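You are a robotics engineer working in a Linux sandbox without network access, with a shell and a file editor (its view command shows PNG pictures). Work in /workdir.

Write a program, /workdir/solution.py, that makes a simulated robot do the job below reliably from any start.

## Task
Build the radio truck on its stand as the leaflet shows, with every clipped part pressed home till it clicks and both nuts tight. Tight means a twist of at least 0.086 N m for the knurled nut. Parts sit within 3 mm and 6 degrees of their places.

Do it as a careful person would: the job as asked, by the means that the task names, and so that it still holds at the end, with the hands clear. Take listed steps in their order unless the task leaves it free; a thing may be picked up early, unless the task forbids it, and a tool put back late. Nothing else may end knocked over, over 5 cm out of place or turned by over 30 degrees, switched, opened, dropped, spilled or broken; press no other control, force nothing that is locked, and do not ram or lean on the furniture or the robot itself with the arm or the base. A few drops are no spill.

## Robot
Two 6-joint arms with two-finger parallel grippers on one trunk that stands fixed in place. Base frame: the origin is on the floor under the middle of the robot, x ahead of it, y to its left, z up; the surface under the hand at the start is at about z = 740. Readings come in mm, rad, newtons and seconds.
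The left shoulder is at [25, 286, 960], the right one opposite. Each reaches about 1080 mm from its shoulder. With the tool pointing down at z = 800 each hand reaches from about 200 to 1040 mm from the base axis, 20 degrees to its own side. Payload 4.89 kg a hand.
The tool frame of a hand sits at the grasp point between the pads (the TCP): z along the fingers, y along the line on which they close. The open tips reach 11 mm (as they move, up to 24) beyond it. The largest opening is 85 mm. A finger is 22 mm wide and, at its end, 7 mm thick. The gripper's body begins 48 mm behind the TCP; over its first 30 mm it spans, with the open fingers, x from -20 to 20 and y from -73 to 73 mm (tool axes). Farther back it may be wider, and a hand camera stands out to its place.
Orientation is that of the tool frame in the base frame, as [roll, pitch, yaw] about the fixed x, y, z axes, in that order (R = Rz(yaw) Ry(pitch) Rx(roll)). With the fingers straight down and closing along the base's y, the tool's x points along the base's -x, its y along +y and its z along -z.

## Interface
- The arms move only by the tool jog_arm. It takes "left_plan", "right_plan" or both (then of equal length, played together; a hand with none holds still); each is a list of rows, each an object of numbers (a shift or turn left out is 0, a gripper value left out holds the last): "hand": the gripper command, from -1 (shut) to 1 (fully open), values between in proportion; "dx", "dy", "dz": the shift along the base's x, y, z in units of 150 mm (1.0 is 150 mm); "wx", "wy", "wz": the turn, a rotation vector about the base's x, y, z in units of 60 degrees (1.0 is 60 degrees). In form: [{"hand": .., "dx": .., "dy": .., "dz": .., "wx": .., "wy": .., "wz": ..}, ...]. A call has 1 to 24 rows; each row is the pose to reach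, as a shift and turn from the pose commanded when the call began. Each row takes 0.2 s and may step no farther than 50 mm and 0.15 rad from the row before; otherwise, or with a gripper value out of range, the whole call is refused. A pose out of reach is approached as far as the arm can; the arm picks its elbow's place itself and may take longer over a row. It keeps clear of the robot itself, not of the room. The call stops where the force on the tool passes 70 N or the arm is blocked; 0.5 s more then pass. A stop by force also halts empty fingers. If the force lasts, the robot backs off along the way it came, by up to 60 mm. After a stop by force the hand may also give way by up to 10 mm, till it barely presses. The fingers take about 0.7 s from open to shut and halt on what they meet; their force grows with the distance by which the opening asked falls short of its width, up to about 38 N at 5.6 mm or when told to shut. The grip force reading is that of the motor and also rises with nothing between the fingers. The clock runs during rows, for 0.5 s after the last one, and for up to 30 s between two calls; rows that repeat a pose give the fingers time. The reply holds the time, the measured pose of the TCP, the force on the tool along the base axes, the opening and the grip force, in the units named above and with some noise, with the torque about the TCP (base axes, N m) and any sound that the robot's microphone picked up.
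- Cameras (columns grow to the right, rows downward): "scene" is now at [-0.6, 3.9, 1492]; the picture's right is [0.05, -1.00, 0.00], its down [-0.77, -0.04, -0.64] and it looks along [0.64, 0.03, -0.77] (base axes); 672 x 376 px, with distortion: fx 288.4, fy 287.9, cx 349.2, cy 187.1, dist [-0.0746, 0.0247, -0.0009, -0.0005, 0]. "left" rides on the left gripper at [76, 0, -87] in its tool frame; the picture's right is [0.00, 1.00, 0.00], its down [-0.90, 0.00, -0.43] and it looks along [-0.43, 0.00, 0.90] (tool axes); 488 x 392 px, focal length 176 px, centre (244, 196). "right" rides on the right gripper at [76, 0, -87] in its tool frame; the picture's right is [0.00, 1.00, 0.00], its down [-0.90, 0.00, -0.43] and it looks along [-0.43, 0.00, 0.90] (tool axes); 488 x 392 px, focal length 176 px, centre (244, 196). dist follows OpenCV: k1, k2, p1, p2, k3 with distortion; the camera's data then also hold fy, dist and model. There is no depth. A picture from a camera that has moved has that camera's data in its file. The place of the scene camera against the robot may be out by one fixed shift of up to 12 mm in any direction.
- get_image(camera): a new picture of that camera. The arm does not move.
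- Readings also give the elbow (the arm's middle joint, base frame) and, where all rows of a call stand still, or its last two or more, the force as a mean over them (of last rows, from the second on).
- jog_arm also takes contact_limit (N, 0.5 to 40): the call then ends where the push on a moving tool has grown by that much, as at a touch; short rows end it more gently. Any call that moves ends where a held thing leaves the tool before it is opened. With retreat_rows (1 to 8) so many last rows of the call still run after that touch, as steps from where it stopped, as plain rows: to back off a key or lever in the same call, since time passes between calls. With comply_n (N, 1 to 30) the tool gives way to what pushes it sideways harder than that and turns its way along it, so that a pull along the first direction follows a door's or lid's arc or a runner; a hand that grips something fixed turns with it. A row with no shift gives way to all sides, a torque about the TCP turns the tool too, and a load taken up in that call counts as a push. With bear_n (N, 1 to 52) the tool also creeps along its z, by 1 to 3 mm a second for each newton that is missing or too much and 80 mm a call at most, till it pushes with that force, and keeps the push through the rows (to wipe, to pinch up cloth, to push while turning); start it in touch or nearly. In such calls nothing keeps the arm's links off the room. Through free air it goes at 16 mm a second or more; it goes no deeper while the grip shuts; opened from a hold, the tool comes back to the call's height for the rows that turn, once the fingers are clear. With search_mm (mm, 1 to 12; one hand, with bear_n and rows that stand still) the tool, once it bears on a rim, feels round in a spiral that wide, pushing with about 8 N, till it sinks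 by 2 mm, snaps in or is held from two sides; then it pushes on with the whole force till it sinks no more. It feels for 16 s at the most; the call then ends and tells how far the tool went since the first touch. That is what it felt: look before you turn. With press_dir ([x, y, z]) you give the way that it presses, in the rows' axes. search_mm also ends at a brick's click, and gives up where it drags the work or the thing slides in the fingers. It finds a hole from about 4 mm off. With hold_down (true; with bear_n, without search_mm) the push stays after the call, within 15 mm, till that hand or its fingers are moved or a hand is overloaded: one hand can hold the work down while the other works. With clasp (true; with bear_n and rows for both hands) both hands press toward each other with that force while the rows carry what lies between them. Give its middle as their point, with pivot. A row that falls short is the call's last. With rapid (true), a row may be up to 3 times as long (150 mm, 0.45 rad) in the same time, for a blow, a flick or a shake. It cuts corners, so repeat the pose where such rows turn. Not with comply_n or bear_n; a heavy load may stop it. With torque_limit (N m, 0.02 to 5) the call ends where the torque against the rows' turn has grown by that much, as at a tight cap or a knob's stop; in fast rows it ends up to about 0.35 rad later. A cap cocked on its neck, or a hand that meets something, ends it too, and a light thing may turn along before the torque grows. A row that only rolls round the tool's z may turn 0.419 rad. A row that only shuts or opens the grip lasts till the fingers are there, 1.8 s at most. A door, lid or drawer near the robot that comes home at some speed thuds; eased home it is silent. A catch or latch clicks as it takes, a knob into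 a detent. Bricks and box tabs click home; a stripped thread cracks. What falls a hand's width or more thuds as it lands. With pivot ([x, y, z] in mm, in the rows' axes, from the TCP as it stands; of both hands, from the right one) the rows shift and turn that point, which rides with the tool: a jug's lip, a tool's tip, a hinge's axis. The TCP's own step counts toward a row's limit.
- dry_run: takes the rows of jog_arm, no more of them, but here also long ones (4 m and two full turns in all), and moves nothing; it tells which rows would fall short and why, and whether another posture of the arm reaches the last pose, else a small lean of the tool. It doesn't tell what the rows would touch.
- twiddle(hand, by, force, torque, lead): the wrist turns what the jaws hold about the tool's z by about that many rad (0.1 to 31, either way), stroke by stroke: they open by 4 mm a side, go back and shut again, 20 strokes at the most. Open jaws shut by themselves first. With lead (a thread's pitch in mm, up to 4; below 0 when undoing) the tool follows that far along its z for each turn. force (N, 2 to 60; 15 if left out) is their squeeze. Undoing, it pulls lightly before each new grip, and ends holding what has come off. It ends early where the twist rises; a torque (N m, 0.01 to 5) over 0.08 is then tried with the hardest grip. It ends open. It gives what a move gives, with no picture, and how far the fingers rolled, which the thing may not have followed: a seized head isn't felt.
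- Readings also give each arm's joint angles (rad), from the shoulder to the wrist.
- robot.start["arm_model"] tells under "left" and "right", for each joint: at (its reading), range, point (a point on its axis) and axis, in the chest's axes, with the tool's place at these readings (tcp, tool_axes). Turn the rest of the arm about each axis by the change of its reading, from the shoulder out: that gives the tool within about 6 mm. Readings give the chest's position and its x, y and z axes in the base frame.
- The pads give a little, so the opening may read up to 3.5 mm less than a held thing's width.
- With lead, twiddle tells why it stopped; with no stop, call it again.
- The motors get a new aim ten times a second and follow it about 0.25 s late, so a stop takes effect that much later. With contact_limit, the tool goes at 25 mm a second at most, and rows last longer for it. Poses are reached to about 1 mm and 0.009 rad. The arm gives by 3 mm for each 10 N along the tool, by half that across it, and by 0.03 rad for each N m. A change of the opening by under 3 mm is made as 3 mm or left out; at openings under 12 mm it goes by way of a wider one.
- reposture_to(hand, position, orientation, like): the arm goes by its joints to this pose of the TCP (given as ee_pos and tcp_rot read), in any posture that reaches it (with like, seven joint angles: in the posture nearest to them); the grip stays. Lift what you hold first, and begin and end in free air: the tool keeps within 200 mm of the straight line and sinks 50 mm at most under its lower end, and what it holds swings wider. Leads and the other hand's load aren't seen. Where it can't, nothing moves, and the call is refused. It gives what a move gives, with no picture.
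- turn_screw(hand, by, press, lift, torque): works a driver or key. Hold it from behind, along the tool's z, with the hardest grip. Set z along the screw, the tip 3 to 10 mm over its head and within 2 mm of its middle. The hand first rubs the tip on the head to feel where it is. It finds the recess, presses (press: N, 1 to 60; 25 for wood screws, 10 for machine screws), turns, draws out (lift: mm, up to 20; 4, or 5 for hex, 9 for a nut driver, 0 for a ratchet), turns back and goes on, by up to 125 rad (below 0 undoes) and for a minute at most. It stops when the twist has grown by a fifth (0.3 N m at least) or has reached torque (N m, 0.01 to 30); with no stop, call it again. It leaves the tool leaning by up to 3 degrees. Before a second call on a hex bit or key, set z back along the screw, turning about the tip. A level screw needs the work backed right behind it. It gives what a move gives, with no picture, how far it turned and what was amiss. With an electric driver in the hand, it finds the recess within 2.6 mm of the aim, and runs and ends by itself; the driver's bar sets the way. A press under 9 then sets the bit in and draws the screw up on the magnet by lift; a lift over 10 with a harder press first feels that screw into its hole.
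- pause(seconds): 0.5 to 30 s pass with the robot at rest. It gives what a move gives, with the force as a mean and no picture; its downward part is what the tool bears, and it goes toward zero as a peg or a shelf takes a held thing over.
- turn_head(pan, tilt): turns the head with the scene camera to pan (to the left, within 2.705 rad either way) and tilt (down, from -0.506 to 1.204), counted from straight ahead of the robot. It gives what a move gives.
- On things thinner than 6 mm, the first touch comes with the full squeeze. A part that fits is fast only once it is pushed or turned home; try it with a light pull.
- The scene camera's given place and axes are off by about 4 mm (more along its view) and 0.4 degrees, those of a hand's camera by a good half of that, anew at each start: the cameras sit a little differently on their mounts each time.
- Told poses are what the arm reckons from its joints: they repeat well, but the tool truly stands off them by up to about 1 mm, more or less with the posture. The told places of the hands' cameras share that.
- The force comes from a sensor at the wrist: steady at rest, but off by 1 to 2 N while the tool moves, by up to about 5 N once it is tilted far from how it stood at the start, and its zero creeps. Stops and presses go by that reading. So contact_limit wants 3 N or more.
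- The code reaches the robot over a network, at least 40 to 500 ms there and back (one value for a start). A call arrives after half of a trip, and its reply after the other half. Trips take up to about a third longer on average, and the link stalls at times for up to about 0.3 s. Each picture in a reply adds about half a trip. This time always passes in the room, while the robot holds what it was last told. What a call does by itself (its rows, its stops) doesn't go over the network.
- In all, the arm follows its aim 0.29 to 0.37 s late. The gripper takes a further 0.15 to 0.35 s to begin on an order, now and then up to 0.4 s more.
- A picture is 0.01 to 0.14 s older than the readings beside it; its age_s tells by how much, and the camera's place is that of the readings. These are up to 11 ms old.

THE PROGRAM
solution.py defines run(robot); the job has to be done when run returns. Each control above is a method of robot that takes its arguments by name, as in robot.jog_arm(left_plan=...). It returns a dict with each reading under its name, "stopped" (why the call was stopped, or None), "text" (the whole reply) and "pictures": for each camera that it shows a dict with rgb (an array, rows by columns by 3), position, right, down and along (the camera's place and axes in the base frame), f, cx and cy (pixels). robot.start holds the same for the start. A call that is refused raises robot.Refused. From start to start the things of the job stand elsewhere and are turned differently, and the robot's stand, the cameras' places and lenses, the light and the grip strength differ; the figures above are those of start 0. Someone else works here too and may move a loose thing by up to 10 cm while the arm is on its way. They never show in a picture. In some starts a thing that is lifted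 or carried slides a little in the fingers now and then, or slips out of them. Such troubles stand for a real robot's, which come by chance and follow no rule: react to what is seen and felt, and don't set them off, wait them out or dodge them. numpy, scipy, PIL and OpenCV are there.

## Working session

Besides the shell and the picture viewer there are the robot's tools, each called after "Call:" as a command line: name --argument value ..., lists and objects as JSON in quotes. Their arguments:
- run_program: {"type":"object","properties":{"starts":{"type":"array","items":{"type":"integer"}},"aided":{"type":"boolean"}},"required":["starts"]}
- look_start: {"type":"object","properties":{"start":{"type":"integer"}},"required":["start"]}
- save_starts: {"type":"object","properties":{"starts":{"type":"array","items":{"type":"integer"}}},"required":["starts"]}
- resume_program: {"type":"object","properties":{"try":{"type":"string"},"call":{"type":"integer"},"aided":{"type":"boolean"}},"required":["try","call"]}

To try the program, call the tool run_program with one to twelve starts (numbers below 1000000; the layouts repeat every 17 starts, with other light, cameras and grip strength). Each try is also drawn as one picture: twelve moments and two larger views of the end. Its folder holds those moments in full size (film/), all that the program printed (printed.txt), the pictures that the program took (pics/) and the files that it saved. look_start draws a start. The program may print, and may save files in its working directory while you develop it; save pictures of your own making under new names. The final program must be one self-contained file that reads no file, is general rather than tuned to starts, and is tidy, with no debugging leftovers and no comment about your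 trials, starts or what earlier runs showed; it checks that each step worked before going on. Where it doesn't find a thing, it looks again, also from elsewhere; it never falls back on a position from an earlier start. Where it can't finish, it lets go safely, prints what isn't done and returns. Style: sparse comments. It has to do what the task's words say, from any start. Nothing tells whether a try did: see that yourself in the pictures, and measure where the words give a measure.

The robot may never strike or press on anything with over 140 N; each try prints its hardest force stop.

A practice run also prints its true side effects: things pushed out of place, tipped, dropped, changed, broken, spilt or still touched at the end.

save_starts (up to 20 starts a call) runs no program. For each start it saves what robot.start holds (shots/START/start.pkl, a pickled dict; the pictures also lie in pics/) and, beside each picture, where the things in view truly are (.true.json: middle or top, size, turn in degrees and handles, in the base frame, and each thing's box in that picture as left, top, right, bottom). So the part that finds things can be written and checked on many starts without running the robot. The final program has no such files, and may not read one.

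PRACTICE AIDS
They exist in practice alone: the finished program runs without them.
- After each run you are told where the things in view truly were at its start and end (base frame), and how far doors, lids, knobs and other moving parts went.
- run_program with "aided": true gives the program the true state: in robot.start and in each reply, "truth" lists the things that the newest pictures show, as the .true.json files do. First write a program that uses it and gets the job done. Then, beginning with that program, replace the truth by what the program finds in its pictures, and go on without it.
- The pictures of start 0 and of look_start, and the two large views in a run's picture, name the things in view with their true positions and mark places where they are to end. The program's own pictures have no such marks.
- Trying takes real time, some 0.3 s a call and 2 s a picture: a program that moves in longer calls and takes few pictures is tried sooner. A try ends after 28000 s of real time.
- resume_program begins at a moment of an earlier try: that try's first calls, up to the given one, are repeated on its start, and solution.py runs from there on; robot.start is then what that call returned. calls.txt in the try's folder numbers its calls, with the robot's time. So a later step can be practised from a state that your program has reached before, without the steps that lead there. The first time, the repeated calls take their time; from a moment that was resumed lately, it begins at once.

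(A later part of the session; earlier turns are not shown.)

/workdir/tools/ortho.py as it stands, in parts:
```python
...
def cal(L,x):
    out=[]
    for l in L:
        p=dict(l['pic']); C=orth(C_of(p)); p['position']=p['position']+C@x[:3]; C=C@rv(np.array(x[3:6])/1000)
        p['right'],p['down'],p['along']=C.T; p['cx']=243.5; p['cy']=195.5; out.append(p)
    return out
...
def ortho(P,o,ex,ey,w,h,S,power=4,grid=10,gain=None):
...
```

View /workdir/v/a.png

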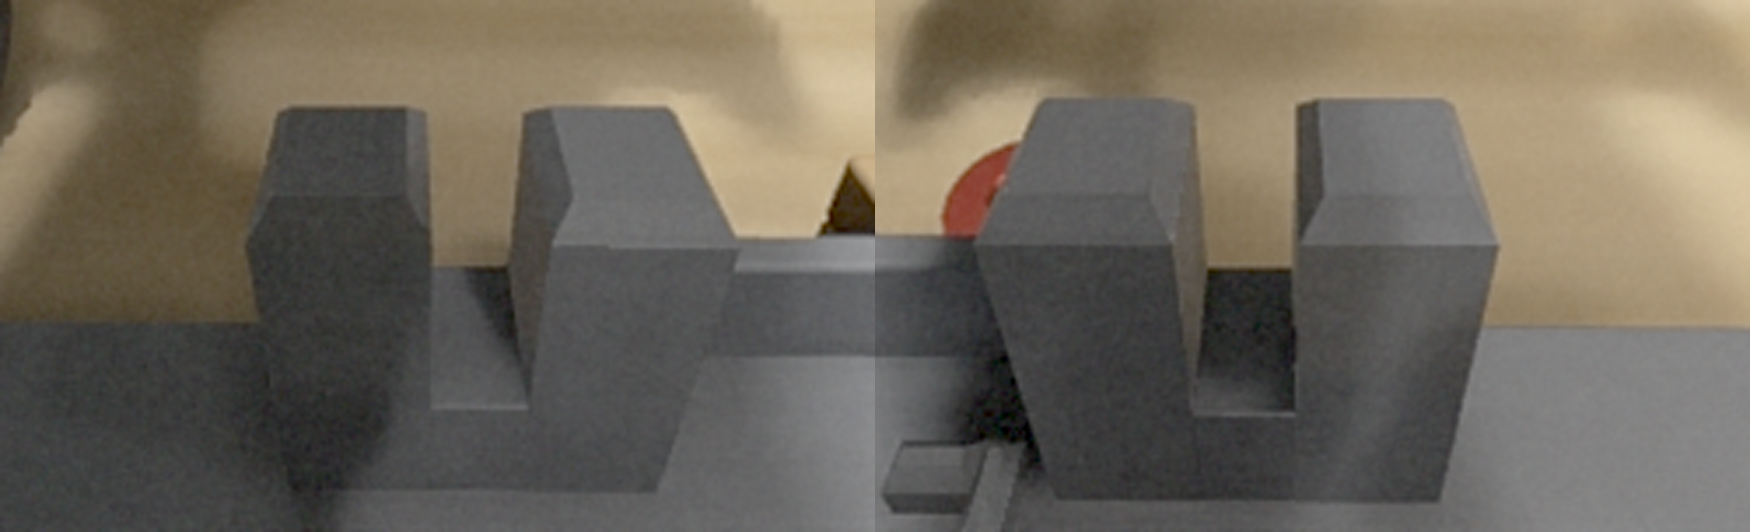

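```bash
cd /workdir; ls; ls tools src v runs shots; wc -l src/* tools/*; cat src/a_geometry.py
```

```text
pics
runs
shots
solution.py
src
start0
tools
v
runs:
002_start1
003_start0
004_start0
005_start0
007_start0

shots:
0
1
10
1000
1001
11
12
13
14
15
16
17
18
19
2
20
23
3
34
35
4
5
50000
50001
6
7
8
9
999999

src:
a_geometry.py
b_models.py
c_vision.py

tools:
ba.py
fit0.py
geo.py
m.py
ortho.py
x0.py

v:
a.png
b.png
c.png
  168 src/a_geometry.py
   41 src/b_models.py
   30 src/c_vision.py
   49 tools/ba.py
   68 tools/fit0.py
   21 tools/geo.py
    8 tools/m.py
   43 tools/ortho.py
   48 tools/x0.py
  476 total
"""Builds the radio truck on its stand, part by part, in the order of the leaflet."""
import itertools

import cv2
import numpy as np
from scipy.spatial import ConvexHull, cKDTree
from scipy.spatial.transform import Rotation

cv2.setNumThreads(1)

# ---------------------------------------------------------------- poses (4 x 4, mm)

EX, EY, EZ = np.eye(3)


def unit(v):
    return v / (np.linalg.norm(v, axis=-1, keepdims=True) + 1e-12)


def rotation(vector):
    return Rotation.from_rotvec(vector).as_matrix()


def rotvec(matrix):
    return Rotation.from_matrix(matrix).as_rotvec()


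def pose(position=(0, 0, 0), axes=np.eye(3)):
    result = np.eye(4)
    result[:3, :3], result[:3, 3] = axes, position
    return result


def shift(x=0.0, y=0.0, z=0.0):
    return pose((x, y, z))


def turn(axis, degrees):
    return pose(axes=rotation(np.radians(degrees) * np.asarray(axis, float)))


def inverse(p):
    return pose(-p[:3, 3] @ p[:3, :3], p[:3, :3].T)


def apply(p, points):
    return points @ p[:3, :3].T + p[:3, 3]


def nudged(p, step):
    """The pose shifted by step[:3] and turned about its own origin by step[3:]."""
    return pose(p[:3, 3] + step[:3], rotation(step[3:6]) @ p[:3, :3])


def difference(a, b):
    return np.r_[a[:3, 3] - b[:3, 3], rotvec(a[:3, :3] @ b[:3, :3].T)]


def distance(a, b):
    return float(np.linalg.norm(a[:3, 3] - b[:3, 3]))


def angle(u, v):
    return float(np.degrees(np.arccos(np.clip(unit(u) @ unit(v), -1, 1))))


def swing(u, v):
    """The shortest rotation that takes direction u to direction v."""
    axis = np.cross(u, v)
    if np.linalg.norm(axis) < 1e-6:
        axis = np.cross(u, EX if abs(u[0]) < 0.9 else EY)
    return rotation(unit(axis) * np.radians(angle(u, v)))


# ---------------------------------------------------------------- solids made of convex pieces

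WOOD, BLACK, GREY, WHITE, RED, ORANGE, YELLOW, GREEN, BLUE, PURPLE, ANY = range(11)


def box(x, y, z, colour):
    spans = [(-s, s) if np.isscalar(s) else s for s in (x, y, z)]
    return np.array(list(itertools.product(*spans)), float), colour


def rod(axis, at, profile, colour, sides=20):
    """A convex turned piece along an axis; the profile lists (height, radius)."""
    a = (np.arange(sides) + 0.5) * 2 * np.pi / sides
    rings = [np.c_[at[0] + r * np.cos(a), at[1] + r * np.sin(a), np.full(sides, h)] for h, r in profile]
    return np.vstack(rings)[:, {'x': [2, 0, 1], 'y': [0, 2, 1], 'z': [0, 1, 2]}[axis]], colour


def tube(axis, at, span, radius, colour, sides=20):
    return rod(axis, at, [(span[0], radius), (span[1], radius)], colour, sides)


def slab(half_x, half_y, radius, z, colour):
    a = np.radians(np.linspace(0, 90, 5))
    corner = np.c_[half_x - radius + radius * np.cos(a), half_y - radius + radius * np.sin(a)]
    return np.array([(sx * x, sy * y, h) for x, y in corner for sx in (-1, 1) for sy in (-1, 1) for h in z]), colour


def hull(points, colour):
    return np.array(points, float), colour


class Solid:
    def __init__(self, pieces, spacing=2.0):
        self.pieces = pieces
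        self.corners = np.vstack([points for points, _ in pieces])
        self.radius = float(np.linalg.norm(self.corners, axis=1).max())
        planes, owners, samples = [], [], []
        for index, (points, _) in enumerate(pieces):
            shell = ConvexHull(points)
            faces, face_of = np.unique(shell.equations.round(4) + 0.0, axis=0, return_inverse=True)
            planes.append(faces)
            owners += [index] * len(faces)
            for i, k in zip(*np.nonzero(face_of[shell.neighbors] > face_of[:, None])):
                a, b = points[np.delete(shell.simplices[i], k)]
                length = np.linalg.norm(b - a)
                count = max(1, round(length / spacing))
                common = np.r_[(b - a) / length, faces[face_of[i], :3], faces[face_of[shell.neighbors[i, k]], :3], length / count]
                samples.append(np.c_[a + np.outer((np.arange(count) + 0.5) / count, b - a), np.tile(common, (count, 1))])
        self.planes = np.vstack(planes).astype(np.float32)
        self.owners = np.array(owners)
        self.first = np.searchsorted(self.owners, np.arange(len(pieces) + 1))
        self.colours = np.array([colour for _, colour in pieces])[self.owners]
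        self.bounds = np.array([(points.min(0), points.max(0)) for points, _ in pieces], np.float32)
        self.edges = np.vstack(samples)
        self.sharp = (self.edges[:, 6:9] * self.edges[:, 9:12]).sum(1) < 0.8

    def cast(self, origin, rays):
        """For each ray, the multiple of it at which it meets the solid, and the face met (-1: none)."""
        rays = rays.astype(np.float32)
        origin = np.broadcast_to(origin, rays.shape).astype(np.float32)
        reach, face = np.full(len(rays), np.inf, np.float32), np.full(len(rays), -1)
        scale = 1 / np.where(rays == 0, np.float32(1e-9), rays)
        ends = [(self.bounds[:, side, :, None] - origin.T) * scale.T for side in (0, 1)]
        near, far = np.minimum(*ends).max(1), np.maximum(*ends).min(1)
        for index, passes in enumerate((near <= far) & (far > 0)):
            which = np.nonzero(passes & (near[index] < reach))[0]
            if len(which):
                planes = self.planes[self.first[index]:self.first[index + 1]]
                slope = planes[:, :3] @ rays[which].T + np.float32(1e-12)
                cut = -(planes[:, :3] @ origin[which].T + planes[:, 3:]) / slope
                entries = np.where(slope < 0, cut, -np.inf)
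                entry = entries.max(0)
                met = (entry < np.where(slope > 0, cut, np.inf).min(0)) & (entry > 0) & (entry < reach[which])
                reach[which[met]], face[which[met]] = entry[met], self.first[index] + entries.argmax(0)[met]
        return reach, face

    def outline(self, eye, width):
        """Edge points seen from the eye: place, direction across, length, and the faces on either side."""
        sight = self.edges[:, :3] - eye
        front_a, front_b = (self.edges[:, 6:9] * sight).sum(1) < 0, (self.edges[:, 9:12] * sight).sum(1) < 0
        edges = self.edges[(front_a != front_b) | (self.sharp & front_a)]
        sight = edges[:, :3] - eye
        depth = np.linalg.norm(sight, axis=1)
        across = np.cross(sight / depth[:, None], edges[:, 3:6])
        length, across = edges[:, 12] * np.linalg.norm(across, axis=1), unit(across)
        reach, face = self.cast(eye, np.vstack([sight - width * across, sight + width * across]))
        gap, face = (np.minimum(reach, 9).reshape(2, -1) - 1) * depth, face.reshape(2, -1)
        colour = np.where(face < 0, -1, self.colours[face])
        bent = (self.planes[face[0], :3] * self.planes[face[1], :3]).sum(1) < 0.8
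        keep = (gap.min(0) > -1 - 6 * width) & (gap.min(0) < 1 + 6 * width)
        keep &= (colour[0] != colour[1]) | bent | (abs(gap[0] - gap[1]) > 6)
        flip = gap[0] > gap[1]
        across[flip], face[:, flip] = -across[flip], face[::-1, flip]
        return edges[keep, :3], across[keep], length[keep], face[:, keep]
```

```bash
cd /workdir; cat src/b_models.py src/c_vision.py tools/fit0.py tools/x0.py tools/m.py tools/ortho.py
```

```text
# ---------------------------------------------------------------- the kit; x to the truck's front, y to its left

BOTH = (-1, 1)


def sided(span, side):
    return side * span[0], side * span[1]


def chassis_pieces():
    pieces = [slab(138, 34, 10, (-3, 0), GREY), hull([(x, y, z) for x, y in ((110, -7), (110, 7), (118.5, 0)) for z in (0, 0.2)], WHITE)]
    for side in BOTH:
        pieces.append(box((-76, 73), sided((31, 34), side), (0, 11), GREY))
        for x in (-88, 85):
            pieces.append(box((x - 3.3, x + 3.3), sided((24, 34), side), (0, 12), GREY))
            pieces += [box((x + end * 3.3, x + end * 12), sided((24, 34), side), (0, 28), GREY) for end in BOTH]
        pieces += [tube('z', (129 * end, 15 * side), (0, 9), 2.3, GREY, 12) for end in BOTH]
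    for x in (-106, 104):
        pieces += [tube('z', (x, 0), (0, 42), 4, GREY, 12), tube('z', (x, 0), (42, 53), 2.5, GREY, 12)]
    for x in (-47, 31):
        pieces += [tube('z', (x, 0), (0, 18), 4, GREY, 12), tube('z', (x, 0), (18, 33), 2, ANY, 12)]
    return pieces


def axle_pieces(outer, geared):
    pieces = [tube('y', (0, 0), (-35, 35), 3, ANY, 12), tube('y', (0, 0), (-12, 12), 5, BLACK, 12)]
    for side in BOTH:
        pieces += [rod('y', (0, 0), [(side * 39, 27), (side * 42, 29.5), (side * (outer - 3), 29.5), (side * outer, 27)], BLACK, 24),
                   tube('y', (0, 0), sided((34.5, 39), side), 4.5, BLACK, 12)]
    if geared:
        pieces.append(tube('y', (0, 0), (15, 21), 13, WHITE))
    return pieces


SOLIDS = {
    'chassis': Solid(chassis_pieces(), 3),
    'geared axle': Solid(axle_pieces(64, True), 3),
    'plain axle': Solid(axle_pieces(58, False), 3),
}


# ---------------------------------------------------------------- pictures

class View:
    def __init__(self, picture, mount):
        axes = np.stack([picture['right'], picture['down'], picture['along']], 1)
        self.told = pose(picture['position'], Rotation.from_matrix(axes).as_matrix())
        self.mount = mount
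        self.focal, self.centre = picture['f'], np.array([picture['cx'], picture['cy']]) - 0.5
        self.rgb = np.asarray(picture['rgb'])
        self.tones = cv2.GaussianBlur(np.sqrt(self.rgb.astype(np.float32) + 6), (0, 0), 0.6)
        self.free = np.ones(self.rgb.shape[:2], np.float32)

    @property
    def camera(self):
        return self.told @ nudged(np.eye(4), self.mount)

    def pixels(self, local):
        return self.centre + self.focal * local[..., :2] / np.maximum(local[..., 2:], 1e-3)

    def project(self, points):
        return self.pixels(apply(inverse(self.camera), points))


def sample(image, pixels):
    flat = pixels.astype(np.float32).reshape(-1, 2)
    padded = np.resize(flat, (-(-len(flat) // 1024), 1024, 2))
    values = cv2.remap(image, padded, None, cv2.INTER_LINEAR)
    return values.reshape((-1,) + image.shape[2:])[:len(flat)].reshape(pixels.shape[:-1] + image.shape[2:])
import sys,pickle; sys.path.insert(0,'/workdir/tools')
from m import *
for f in ('a_geometry','b_models','c_vision'): exec(open(f'/workdir/src/{f}.py').read())
np.set_printoptions(precision=2,suppress=True,linewidth=170)
GM=np.ones((392,488),np.float32); GM[300:]=0; GM[220:,:190]=0; GM[220:,298:]=0
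def views(L,mount):
    V=[View(l['pic'],mount) for l in L]
    for v in V: v.free=GM
    return V
def measure(S,T,v,R):
    M=inverse(v.camera)@T; eye=inverse(M)[:3,3]
    P,A,ln,face=S.outline(eye,.3)
    loc=apply(M,P); u=v.pixels(loc); n=v.pixels(apply(M,P+A*.1))-u; sc=np.linalg.norm(n,axis=1)/.1; n=unit(n)
    ok=(loc[:,2]>20)&(sample(v.free,u+n*R)>.99)&(sample(v.free,u-n*R)>.99)
    if ok.sum()<3: return None
    P,A,ln,face,loc,u,n,sc=P[ok],A[ok],ln[ok],face[:,ok],loc[ok],u[ok],n[ok],sc[ok]
    s=np.arange(-R-1,R+1.01,.5); t=n[:,::-1]*[1,-1]
    prof=sum(sample(v.tones,u[:,None]+n[:,None]*s[:,None]+t[:,None]*k) for k in (-.8,0,.8))/3
    g=np.linalg.norm(prof[:,2:]-prof[:,:-2],axis=2); s=s[1:-1]
    peak=(g[:,1:-1]>=g[:,2:])&(g[:,1:-1]>g[:,:-2])
    k=(peak*g[:,1:-1]*np.exp(-.5*(s[1:-1]/R*1.4)**2)).argmax(1)+1; i=np.arange(len(k))
    a,b,c=g[i,k-1],g[i,k],g[i,k+1]
    d=s[k]+.25*(a-c)/np.minimum(a-2*b+c,-1e-6)
    w=peak[i,k-1]*np.minimum(b/1.2,1)**2*np.minimum(ln*sc/3,1)
    gl=np.c_[n,-(n*loc[:,:2]).sum(1)/loc[:,2]]*v.focal/loc[:,2:]
    return dict(d=np.where(w>0,d,0),w=w,gl=gl,loc=loc,P=P,face=face,u=u,n=n,A=A,sc=sc)
def fit(S,T,V,Rs=(5,4,3,2,2,1.5),cam=False,sig=(50,50,50,1,1,1),jit=.3,pieces=False,verbose=True):
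    T0=T; J0=np.zeros((len(V),3)); told=[v.told.copy() for v in V]
    for R in Rs:
        N=12+3*len(V); H=np.zeros((N,N)); b=np.zeros(N); al=[]
        for k,v in enumerate(V):
            m=measure(S,T,v,R)
            if m is None: continue
            C=v.camera[:3,:3]; gw=m['gl']@C.T; r=m['P']@T[:3,:3].T
            J=np.c_[gw,np.cross(r,gw),-m['gl'],-np.cross(m['loc'],m['gl']),-gw]
            w=m['w']/(1+(m['d']/(R/3))**2)
            ix=np.r_[:12,12+3*k:15+3*k]; H[np.ix_(ix,ix)]+=(J.T*w)@J; b[ix]+=(J.T*w)@m['d']; m['ww']=w; m['gm']=gw@T[:3,:3]; al.append(m)
        pr=1/np.r_[sig,([3]*3+[.008]*3) if cam else [1e-6]*6,[jit]*3*len(V)]**2
        x0=np.r_[difference(T,T0),V[0].mount*cam,J0.ravel()]
        x=np.linalg.solve(H+np.diag(pr),b-pr*x0); T=nudged(T,x[:6]); V[0].mount+=x[6:12]; J0+=x[12:].reshape(-1,3)
        for v,t,j in zip(V,told,J0): v.told=pose(j)@t
    d=np.concatenate([m['d'] for m in al]); w=np.concatenate([m['w'] for m in al])
    if verbose: print('pos',T[:3,3],'eul',Rotation.from_matrix(T[:3,:3]).as_euler('xyz',True),'res',np.average(abs(d),weights=w).round(3),'mount',V[0].mount*[1,1,1,1e3,1e3,1e3],'jit',J0.std(0))
    if pieces:
        ww,gm,P=[np.concatenate([m[k] for m in al]) for k in ('ww','gm','P')]; own=S.owners[np.concatenate([m['face'][0] for m in al])]
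        for i,(lo,hi) in enumerate(S.bounds):
            k=own==i; f=(P[k]-lo)/(hi-lo); J=np.c_[gm[k]*(1-f),gm[k]*f]
            H=(J.T*ww[k])@J+np.eye(6)*1; x=np.linalg.solve(H,(J.T*ww[k])@d[k])
            print(i,' '.join(f'[{lo[a]:.1f}{x[a]:+.1f} {hi[a]:.1f}{x[3+a]:+.1f}]' for a in range(3)),int(ww[k].sum()))
    return T,J0
def show(S,T,v,size=None,px=500,centre=(0,0,0),dots=True):
    size=size or S.radius*2.3; c=apply(T,np.array(centre,float)); o=v.camera[:3,3]; d=c-o; r=np.linalg.norm(d); d/=r
    ex=unit(np.cross(d,EZ)); ey=np.cross(d,ex)
    uu,vv=np.meshgrid(np.arange(px),np.arange(px))
    m=v.project(c+(ex*(uu[...,None]-px/2)+ey*(vv[...,None]-px/2))*size/px).astype(np.float32)
    im=cv2.remap(v.rgb[...,::-1],m,None,cv2.INTER_CUBIC)
    im=np.clip(255*(im/255*240/max(30,np.percentile(im,99)))**.7,0,255).astype(np.uint8)
    if dots:
        P=apply(T,S.outline(apply(inverse(T),o),.2)[0])-o
        q=np.c_[P@ex,P@ey]/(P@d)[:,None]*r*px/size+px/2
        for a in q: cv2.circle(im,(int(a[0]*16),int(a[1]*16)),20,(255,255,0),-1,cv2.LINE_AA,4)
    return im
def near(V,c,n,size=0):
    s=[]
    for v in V:
        loc=apply(inverse(v.camera),np.array(c,float)); u,w=v.pixels(loc); mg=size/2*175/loc[2]
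        if loc[2]>20 and mg<u<488-mg and mg<w<392 and GM[int(w),int(u)]>0: s.append((np.linalg.norm(loc),len(s),v))
    return [v for _,_,v in sorted(s)[:n]]
import numpy as np, pickle, time
from scipy.spatial.transform import Rotation as Rot
def eul(r): return Rot.from_euler('xyz',r).as_matrix()
def rv(v): return Rot.from_rotvec(v).as_matrix()
def Rz(d): return rv([0,0,np.radians(d)])
def Ry(d): return rv([0,np.radians(d),0])
def Rx(d): return rv([np.radians(d),0,0])
DOWN=np.diag([-1.,1,-1])
CAM=np.array([76.,0,-87])
class X:
    def __init__(s,robot):
        s.r=robot; s.last=robot.start; s.log=[]
        s.cmd={h:s.pose(h) for h in ('left','right')}
    def pose(s,h):
        return np.array(s.last[h+'_ee_pos']),eul(s.last[h+'_tcp_rot'])
    def err(s,h):
        p,R=s.pose(h); p0,R0=s.cmd[h]
        return (p-p0).round(2),(Rot.from_matrix(R@R0.T).as_rotvec()*1000).round(1)
    def move(s,h,p=None,R=None,g=None,step=45,hold=0,**kw):
        p0,R0=s.cmd[h]
        p=p0 if p is None else np.array(p,float); R=R0 if R is None else R
        d=p-p0; w=Rot.from_matrix(R@R0.T).as_rotvec()
        n=max(1,int(np.ceil(max(np.linalg.norm(d)/step,np.linalg.norm(w)/.14))))
        k=0
        while k<n:
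            m=min(24-hold,n-k); rows=[]
            for i in range(1,m+1):
                a=d*i/n/150; b=w*i/n/np.radians(60)
                row=dict(dx=a[0],dy=a[1],dz=a[2],wx=b[0],wy=b[1],wz=b[2])
                if g is not None: row['hand']=g
                rows.append(row)
            rows+=[rows[-1]]*hold
            s.last=s.r.jog_arm(**{h+'_plan':rows},**kw); k+=m
            if s.last['stopped']:
                print('STOP',s.last['stopped']); s.cmd[h]=s.pose(h); return s.last
        s.cmd[h]=(p,R)
        return s.last
    def pic(s,h,tag=''):
        r=s.r.get_image(camera=h); p=r['pictures'][h]
        s.log.append(dict(tag=tag,hand=h,pic=p,pose=s.pose(h) if h!='scene' else None,opening=s.last.get(h+'_opening'),truth=r.get('truth')))
        return p
    def save(s): pickle.dump(s.log,open('log.pkl','wb'))
    def view(s,h,T,yaw,tilt,beta,zmin,tag=''):
        R=Rz(yaw)@Ry(-tilt)@DOWN
        d=R@np.array([-np.sin(np.radians(beta)),0,np.cos(np.radians(beta))])
        low=min((R@(np.array(q)-CAM))[2] for q in ([11,50,12],[-11,50,12],[100,0,-70]))
        k=(zmin-low-T[2])/-d[2]
        s.move(h,np.array(T)-d*k-R@CAM,R,hold=2); return s.pic(h,tag)
import cv2,sys,numpy as np
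def mont(ims,cols):
    h=max(i.shape[0] for i in ims); w=max(i.shape[1] for i in ims)
    rows=(len(ims)+cols-1)//cols
    o=np.zeros((rows*h,cols*w,3),np.uint8)
    for k,i in enumerate(ims): o[k//cols*h:k//cols*h+i.shape[0],k%cols*w:k%cols*w+i.shape[1]]=i
    return o
def up(i,s): return cv2.resize(i,None,fx=s,fy=s,interpolation=cv2.INTER_CUBIC)
import sys,pickle; sys.path.insert(0,'/workdir/tools')
from ba import *
def cal(L,x):
    out=[]
    for l in L:
        p=dict(l['pic']); C=orth(C_of(p)); p['position']=p['position']+C@x[:3]; C=C@rv(np.array(x[3:6])/1000)
        p['right'],p['down'],p['along']=C.T; p['cx']=243.5; p['cy']=195.5; out.append(p)
    return out
GM=np.ones((392,488),np.float32); GM[300:]=0; GM[220:,:190]=0; GM[220:,298:]=0
def ortho(P,o,ex,ey,w,h,S,power=4,grid=10,gain=None):
    o,ex,ey=[np.array(a,float) for a in (o,ex,ey)]; n=np.cross(ex,ey)
    u,v=np.meshgrid(np.arange(int(w*S))/S-w/2,h/2-np.arange(int(h*S))/S)
    X=o+ex*u[...,None]+ey*v[...,None]; acc=0; W=1e-12
    for p in P:
        m=proj(p,X).astype(np.float32); d=p['position']-X; r=np.linalg.norm(d,axis=2)
        wt=(np.clip(d@n/r,0,1)*100/r)**power*cv2.remap(GM,m[...,0],m[...,1],cv2.INTER_LINEAR)*(d@p['along']<0)
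        acc=acc+cv2.remap(p['rgb'][...,::-1],m[...,0],m[...,1],cv2.INTER_CUBIC)*wt[...,None]; W=W+wt
    im=acc/W[...,None]; im=np.clip(255*(im/255*(gain or 230/np.percentile(im,99)))**.8,0,255).astype(np.uint8)
    if grid:
        for a in np.arange(-np.floor(w/2/grid)*grid,w/2,grid):
            for b in np.arange(-np.floor(h/2/grid)*grid,h/2,grid):
                cv2.circle(im,(int((a+w/2)*S),int((h/2-b)*S)),1,(0,255,0),-1)
            cv2.putText(im,str(int(a)),(int((a+w/2)*S)-8,12),0,.4,(0,255,255))
        for b in np.arange(-np.floor(h/2/grid)*grid,h/2,grid): cv2.putText(im,str(int(b)),(0,int((h/2-b)*S)+4),0,.4,(0,255,255))
    return im
def vcam(p,T,size,px,up=(0,0,1),gain=None):
    d=np.array(T,float)-p['position']; r=np.linalg.norm(d); d/=r
    ex=np.cross(d,up); ex/=np.linalg.norm(ex); ey=np.cross(d,ex)
    q=dict(position=p['position'],right=ex,down=ey,along=d,f=px*r/size,cx=px/2,cy=px/2)
    u,v=np.meshgrid(np.arange(px),np.arange(px))
    X=p['position']+d*r+(ex*(u[...,None]-px/2)+ey*(v[...,None]-px/2))*size/px
    m=proj(p,X).astype(np.float32)
    im=cv2.remap(p['rgb'][...,::-1],m[...,0],m[...,1],cv2.INTER_CUBIC)
    im=np.clip(255*(im/255*(gain or 240/max(30,np.percentile(im,99))))**.75,0,255).astype(np.uint8)
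    return im,q
def best(P,T,n,size=0):
    s=[]
    for i,p in enumerate(P):
        d=np.array(T,float)-p['position']; z=d@p['along']
        if z<20: continue
        u,v=proj(p,T); mg=size/2*175/z
        if mg<u<488-mg and mg<v<392 and GM[int(v),int(u)]>0: s.append((np.linalg.norm(d),i))
    return [i for _,i in sorted(s)[:n]]
```

View /workdir/start0/pics/000_scene.png

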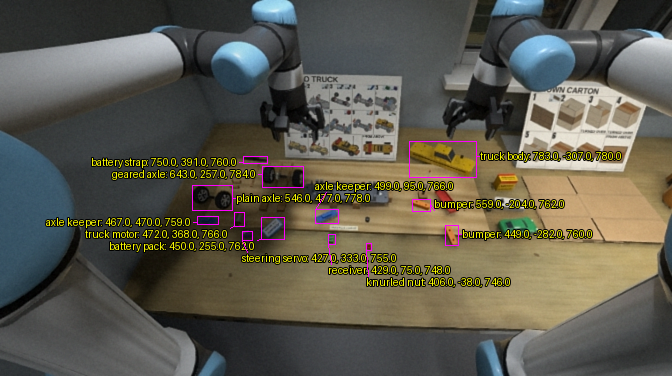

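```bash
cd /workdir; cat solution.py; cat shots/0/pics/000_scene.true.json | head -c 5000; ls shots/0 shots/0/pics runs/007_start0 | head -60
```

```text
import numpy as np, pickle, time
from scipy.spatial.transform import Rotation as Rot
def eul(r): return Rot.from_euler('xyz',r).as_matrix()
def rv(v): return Rot.from_rotvec(v).as_matrix()
def Rz(d): return rv([0,0,np.radians(d)])
def Ry(d): return rv([0,np.radians(d),0])
def Rx(d): return rv([np.radians(d),0,0])
DOWN=np.diag([-1.,1,-1])
CAM=np.array([76.,0,-87])
class X:
    def __init__(s,robot):
        s.r=robot; s.last=robot.start; s.log=[]
        s.cmd={h:s.pose(h) for h in ('left','right')}
    def pose(s,h):
        return np.array(s.last[h+'_ee_pos']),eul(s.last[h+'_tcp_rot'])
    def err(s,h):
        p,R=s.pose(h); p0,R0=s.cmd[h]
        return (p-p0).round(2),(Rot.from_matrix(R@R0.T).as_rotvec()*1000).round(1)
    def move(s,h,p=None,R=None,g=None,step=45,hold=0,**kw):
        p0,R0=s.cmd[h]
        p=p0 if p is None else np.array(p,float); R=R0 if R is None else R
        d=p-p0; w=Rot.from_matrix(R@R0.T).as_rotvec()
        n=max(1,int(np.ceil(max(np.linalg.norm(d)/step,np.linalg.norm(w)/.14))))
        k=0
        while k<n:
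            m=min(24-hold,n-k); rows=[]
            for i in range(1,m+1):
                a=d*i/n/150; b=w*i/n/np.radians(60)
                row=dict(dx=a[0],dy=a[1],dz=a[2],wx=b[0],wy=b[1],wz=b[2])
                if g is not None: row['hand']=g
                rows.append(row)
            rows+=[rows[-1]]*hold
            s.last=s.r.jog_arm(**{h+'_plan':rows},**kw); k+=m
            if s.last['stopped']:
                print('STOP',s.last['stopped']); s.cmd[h]=s.pose(h); return s.last
        s.cmd[h]=(p,R)
        return s.last
    def pic(s,h,tag=''):
        r=s.r.get_image(camera=h); p=r['pictures'][h]
        s.log.append(dict(tag=tag,hand=h,pic=p,pose=s.pose(h) if h!='scene' else None,opening=s.last.get(h+'_opening'),truth=r.get('truth')))
        return p
    def save(s): pickle.dump(s.log,open('log.pkl','wb'))
    def view(s,h,T,yaw,tilt,beta,zmin,tag=''):
        R=Rz(yaw)@Ry(-tilt)@DOWN
        d=R@np.array([-np.sin(np.radians(beta)),0,np.cos(np.radians(beta))])
        low=min((R@(np.array(q)-CAM))[2] for q in ([11,50,12],[-11,50,12],[100,0,-70]))
        k=(zmin-low-T[2])/-d[2]
        s.move(h,np.array(T)-d*k-R@CAM,R,hold=2); return s.pic(h,tag)
def orbit(x,h,T,z,tag,yaws=(-165,-120,-75,-30,15,60,105,150),tilt=30,top=(90,0,-90)):
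    def up():
        p,R=x.cmd[h]; x.move(h,[p[0],p[1],max(p[2],930)],R)
    up(); x.move(h,[T[0],T[1],930],Rz(-80)@DOWN)
    for yaw in yaws:
        t=tilt if abs(yaw)>40 else min(tilt,20)
        R=Rz(yaw)@Ry(-t)@DOWN
        if yaw==yaws[0]: x.move(h,[T[0],T[1],930],R)
        x.view(h,T,yaw,t,15,z,tag)
    for yaw in top: x.view(h,T,yaw,10,-5,z,tag)
    up()
def run(robot):
    x=X(robot)
    x.move('right',[450,-450,1050])
    orbit(x,'left',[643,257,784],850,'gear')
    orbit(x,'left',[750,391,760],822,'strap',yaws=(-165,-120,-75,150),top=(90,0))
    orbit(x,'left',[472,368,766],825,'motor',tilt=35)
    orbit(x,'left',[427,333,755],792,'servo',yaws=(-30,15,60,105,150),top=(90,0))
    orbit(x,'left',[499,95,766],845,'keeper',tilt=35)
    orbit(x,'left',[429,75,748],785,'receiver',yaws=(-75,-30,15,60,105),top=(90,0))
    orbit(x,'left',[406,-38,746],775,'nut',yaws=(-75,15,105),top=(0,))
    x.move('left',[400,300,1000],DOWN)
    x.move('right',[500,-300,1000])
    orbit(x,'right',[783,-307,790],890,'body',yaws=(-150,-120,-75,-30,15,60,105,150),tilt=25)
    orbit(x,'right',[560,-260,765],890,'spoiler',yaws=(-150,-120,-75,-30,15,60,105,150),tilt=30)
    x.move('right',[400,-100,1000],DOWN)
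    x.move('right',[350,-100,900],DOWN)
    for g in (1,.5,0,-.5,-.75,-1):
        r=x.move('right',g=g,hold=5); print(g,r['right_opening']); x.pic('right','fing')
    x.move('right',[450,-100,1000],Rz(90)@DOWN)
    R=Rz(-90)@Ry(-64.5)@DOWN
    x.move('left',[450,200,1100],R)
    x.move('left',np.array([450,140,1050])-R@CAM,R)
    for g in (1,-.5):
        for yaw in (90,0):
            x.move('right',None,Rz(yaw)@DOWN,g=g,hold=5); x.pic('left','other'); x.log[-1]['other']=(x.pose('right'),x.last['right_opening'])
    x.save()
{"time_s": 0.0, "things": [{"name": "geared axle", "centre": [643.0, 257.0, 784.0], "size": [59.0, 128.0, 59.0], "yaw": -7.0, "tilt": 0, "foot_top_z": [754.0, 813.0], "box": [262, 166, 303, 187]}, {"name": "plain axle", "centre": [546.0, 477.0, 778.0], "size": [59.0, 116.0, 59.0], "yaw": -17.0, "tilt": 8, "foot_top_z": [740.0, 815.0], "box": [192, 185, 232, 210]}, {"name": "battery pack", "centre": [450.0, 255.0, 762.0], "size": [62.0, 32.0, 18.0], "yaw": 134.0, "tilt": 24, "foot_top_z": [740.0, 783.0], "box": [261, 217, 284, 239]}, {"name": "battery strap", "centre": [750.0, 391.0, 760.0], "size": [92.0, 14.0, 13.0], "yaw": -97.0, "tilt": 0, "foot_top_z": [754.0, 767.0], "box": [243, 156, 267, 163]}, {"name": "truck body", "centre": [783.0, -307.0, 780.0], "size": [236.0, 76.0, 61.0], "yaw": -119.0, "tilt": 8, "foot_top_z": [740.0, 820.0], "box": [409, 141, 476, 177]}, {"name": "truck motor", "centre": [472.0, 368.0, 766.0], "size": [24.0, 42.0, 24.0], "yaw": 88.0, "tilt": 0, "foot_top_z": [754.0, 778.0], "box": [234, 212, 244, 226]}, {"name": "axle keeper", "centre": [499.0, 95.0, 766.0], "size": [23.0, 69.0, 23.0], "yaw": 31.0, "tilt": 0, "foot_top_z": [754.0, 777.0], "box": [315, 209, 338, 223]}, {"name": "axle keeper", "centre": [467.0, 470.0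, 759.0], "size": [23.0, 69.0, 23.0], "yaw": 171.0, "tilt": 14, "foot_top_z": [740.0, 779.0], "box": [197, 216, 218, 224]}, {"name": "steering servo", "centre": [427.0, 333.0, 755.0], "size": [23.0, 12.0, 30.0], "yaw": 109.0, "tilt": 0, "foot_top_z": [740.0, 769.0], "box": [242, 231, 252, 240]}, {"name": "receiver", "centre": [429.0, 75.0, 748.0], "size": [26.0, 16.0, 16.0], "yaw": 174.0, "tilt": 0, "foot_top_z": [740.0, 756.0], "box": [328, 234, 335, 244]}, {"name": "knurled nut", "centre": [406.0, -38.0, 746.0], "size": [16.0, 16.0, 13.0], "yaw": 69.0, "tilt": 0, "foot_top_z": [740.0, 753.0], "box": [366, 243, 371, 250]}, {"name": "knurled nut", "centre": [639.0, -17.0, 760.0], "size": [16.0, 16.0, 13.0], "yaw": 81.0, "tilt": 0, "foot_top_z": [754.0, 767.0]}, {"name": "bumper", "centre": [559.0, -204.0, 762.0], "size": [17.0, 58.0, 16.0], "yaw": 159.0, "tilt": 0, "foot_top_z": [754.0, 770.0], "box": [412, 199, 430, 211]}, {"name": "bumper", "centre": [449.0, -282.0, 760.0], "size": [17.0, 58.0, 16.0], "yaw": -71.0, "tilt": 26, "foot_top_z": [739.0, 780.0], "box": [445, 225, 458, 245]}, {"name": "post stopper", "centre": [640.0, -230.0, 761.0], "size": [14.0, 14.0, 14.0], "yaw": 103.0, "tilt": 0, "foot_top_z": [754.0, 767.0]}, {"name": "post stopper", "centre": [495.0, -32.0, 761.0], "size": [14.0, 14.0, 14.0], "yaw": 117.0, "tilt": 0, "foot_top_z": [754.0, 767.0]}]}runs/007_start0:
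calls.txt
film
film.png
log.pkl
pics
printed.txt
solution.py

shots/0:
pics
start.pkl

shots/0/pics:
000_left.json
000_left.png
000_left.true.json
000_right.json
000_right.png
000_right.true.json
000_scene.json
000_scene.png
000_scene.true.json
```

```bash
cd /workdir; cat > /tmp/l.py <<'E'
import sys; sys.path.insert(0,'/workdir/tools')
from ortho import *
from m import *
L=pickle.load(open('runs/004_start0/log.pkl','rb'))
print(len(L),[ (l['tag'],l['hand']) for l in L] if isinstance(L[0],dict) else type(L[0]))
E
python /tmp/l.py; cat tools/geo.py; ls pics
```

```text
15 [('leaf', 'left'), ('leaf', 'left'), ('leaf', 'left'), ('leaf', 'left'), ('leaf', 'left'), ('leaf', 'left'), ('leaf', 'left'), ('leaf', 'left'), ('leaf', 'left'), ('leaf', 'left'), ('leaf', 'left'), ('leaf', 'left'), ('leaf', 'left'), ('leaf', 'left'), ('leaf', 'left')]
import numpy as np, cv2, json, pickle
def loadpic(path):
    d=json.load(open(path.replace('.png','.json')))
    for k in ('position','right','down','along'): d[k]=np.array(d[k],float)
    d['rgb']=cv2.imread(path)[...,::-1].copy()
    return d
def ray(p,uv):
    uv=np.array(uv,float).reshape(-1,2)
    K=np.array([[p['f'],0,p['cx']],[0,p.get('fy',p['f']),p['cy']],[0,0,1]])
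    n=cv2.undistortPoints(uv[:,None],K,np.array(p.get('dist',np.zeros(5)),float))[:,0]
    return n[:,:1]*p['right']+n[:,1:]*p['down']+p['along']
def onz(p,uv,z):
    r=ray(p,uv); return p['position']+r*((z-p['position'][2])/r[:,2])[:,None]
def tri(obs):
    A=np.zeros((3,3)); b=np.zeros(3)
    for p,uv in obs:
        r=ray(p,uv)[0]; r/=np.linalg.norm(r); M=np.eye(3)-np.outer(r,r); A+=M; b+=M@p['position']
    return np.linalg.solve(A,b)
def proj(p,X):
    d=np.array(X,float)-p['position']; z=d@p['along']
    return np.stack([p['cx']+p['f']*(d@p['right'])/z,p['cy']+p['f']*(d@p['down'])/z],-1)
```

```bash
cd /workdir; cat > /tmp/l.py <<'E'
import sys; sys.path.insert(0,'/workdir/tools')
from ortho import *
from m import *
L=pickle.load(open('runs/004_start0/log.pkl','rb'))
P=cal(L,np.array([0.43,0.11,3.04, 2.83,-1.06,-6.08]))
a=np.radians(31.5)
ey=np.array([np.sin(a),0,np.cos(a)]); ex=np.array([0,-1,0.])
o=np.array([583.3+190,40.3+32,740])+ey*153
im=ortho(P,o,ex,ey,440,310,3.6,power=8,grid=0)
cv2.imwrite('v/a.png',im)
E
python /tmp/l.py
```

```text
(no output)
```

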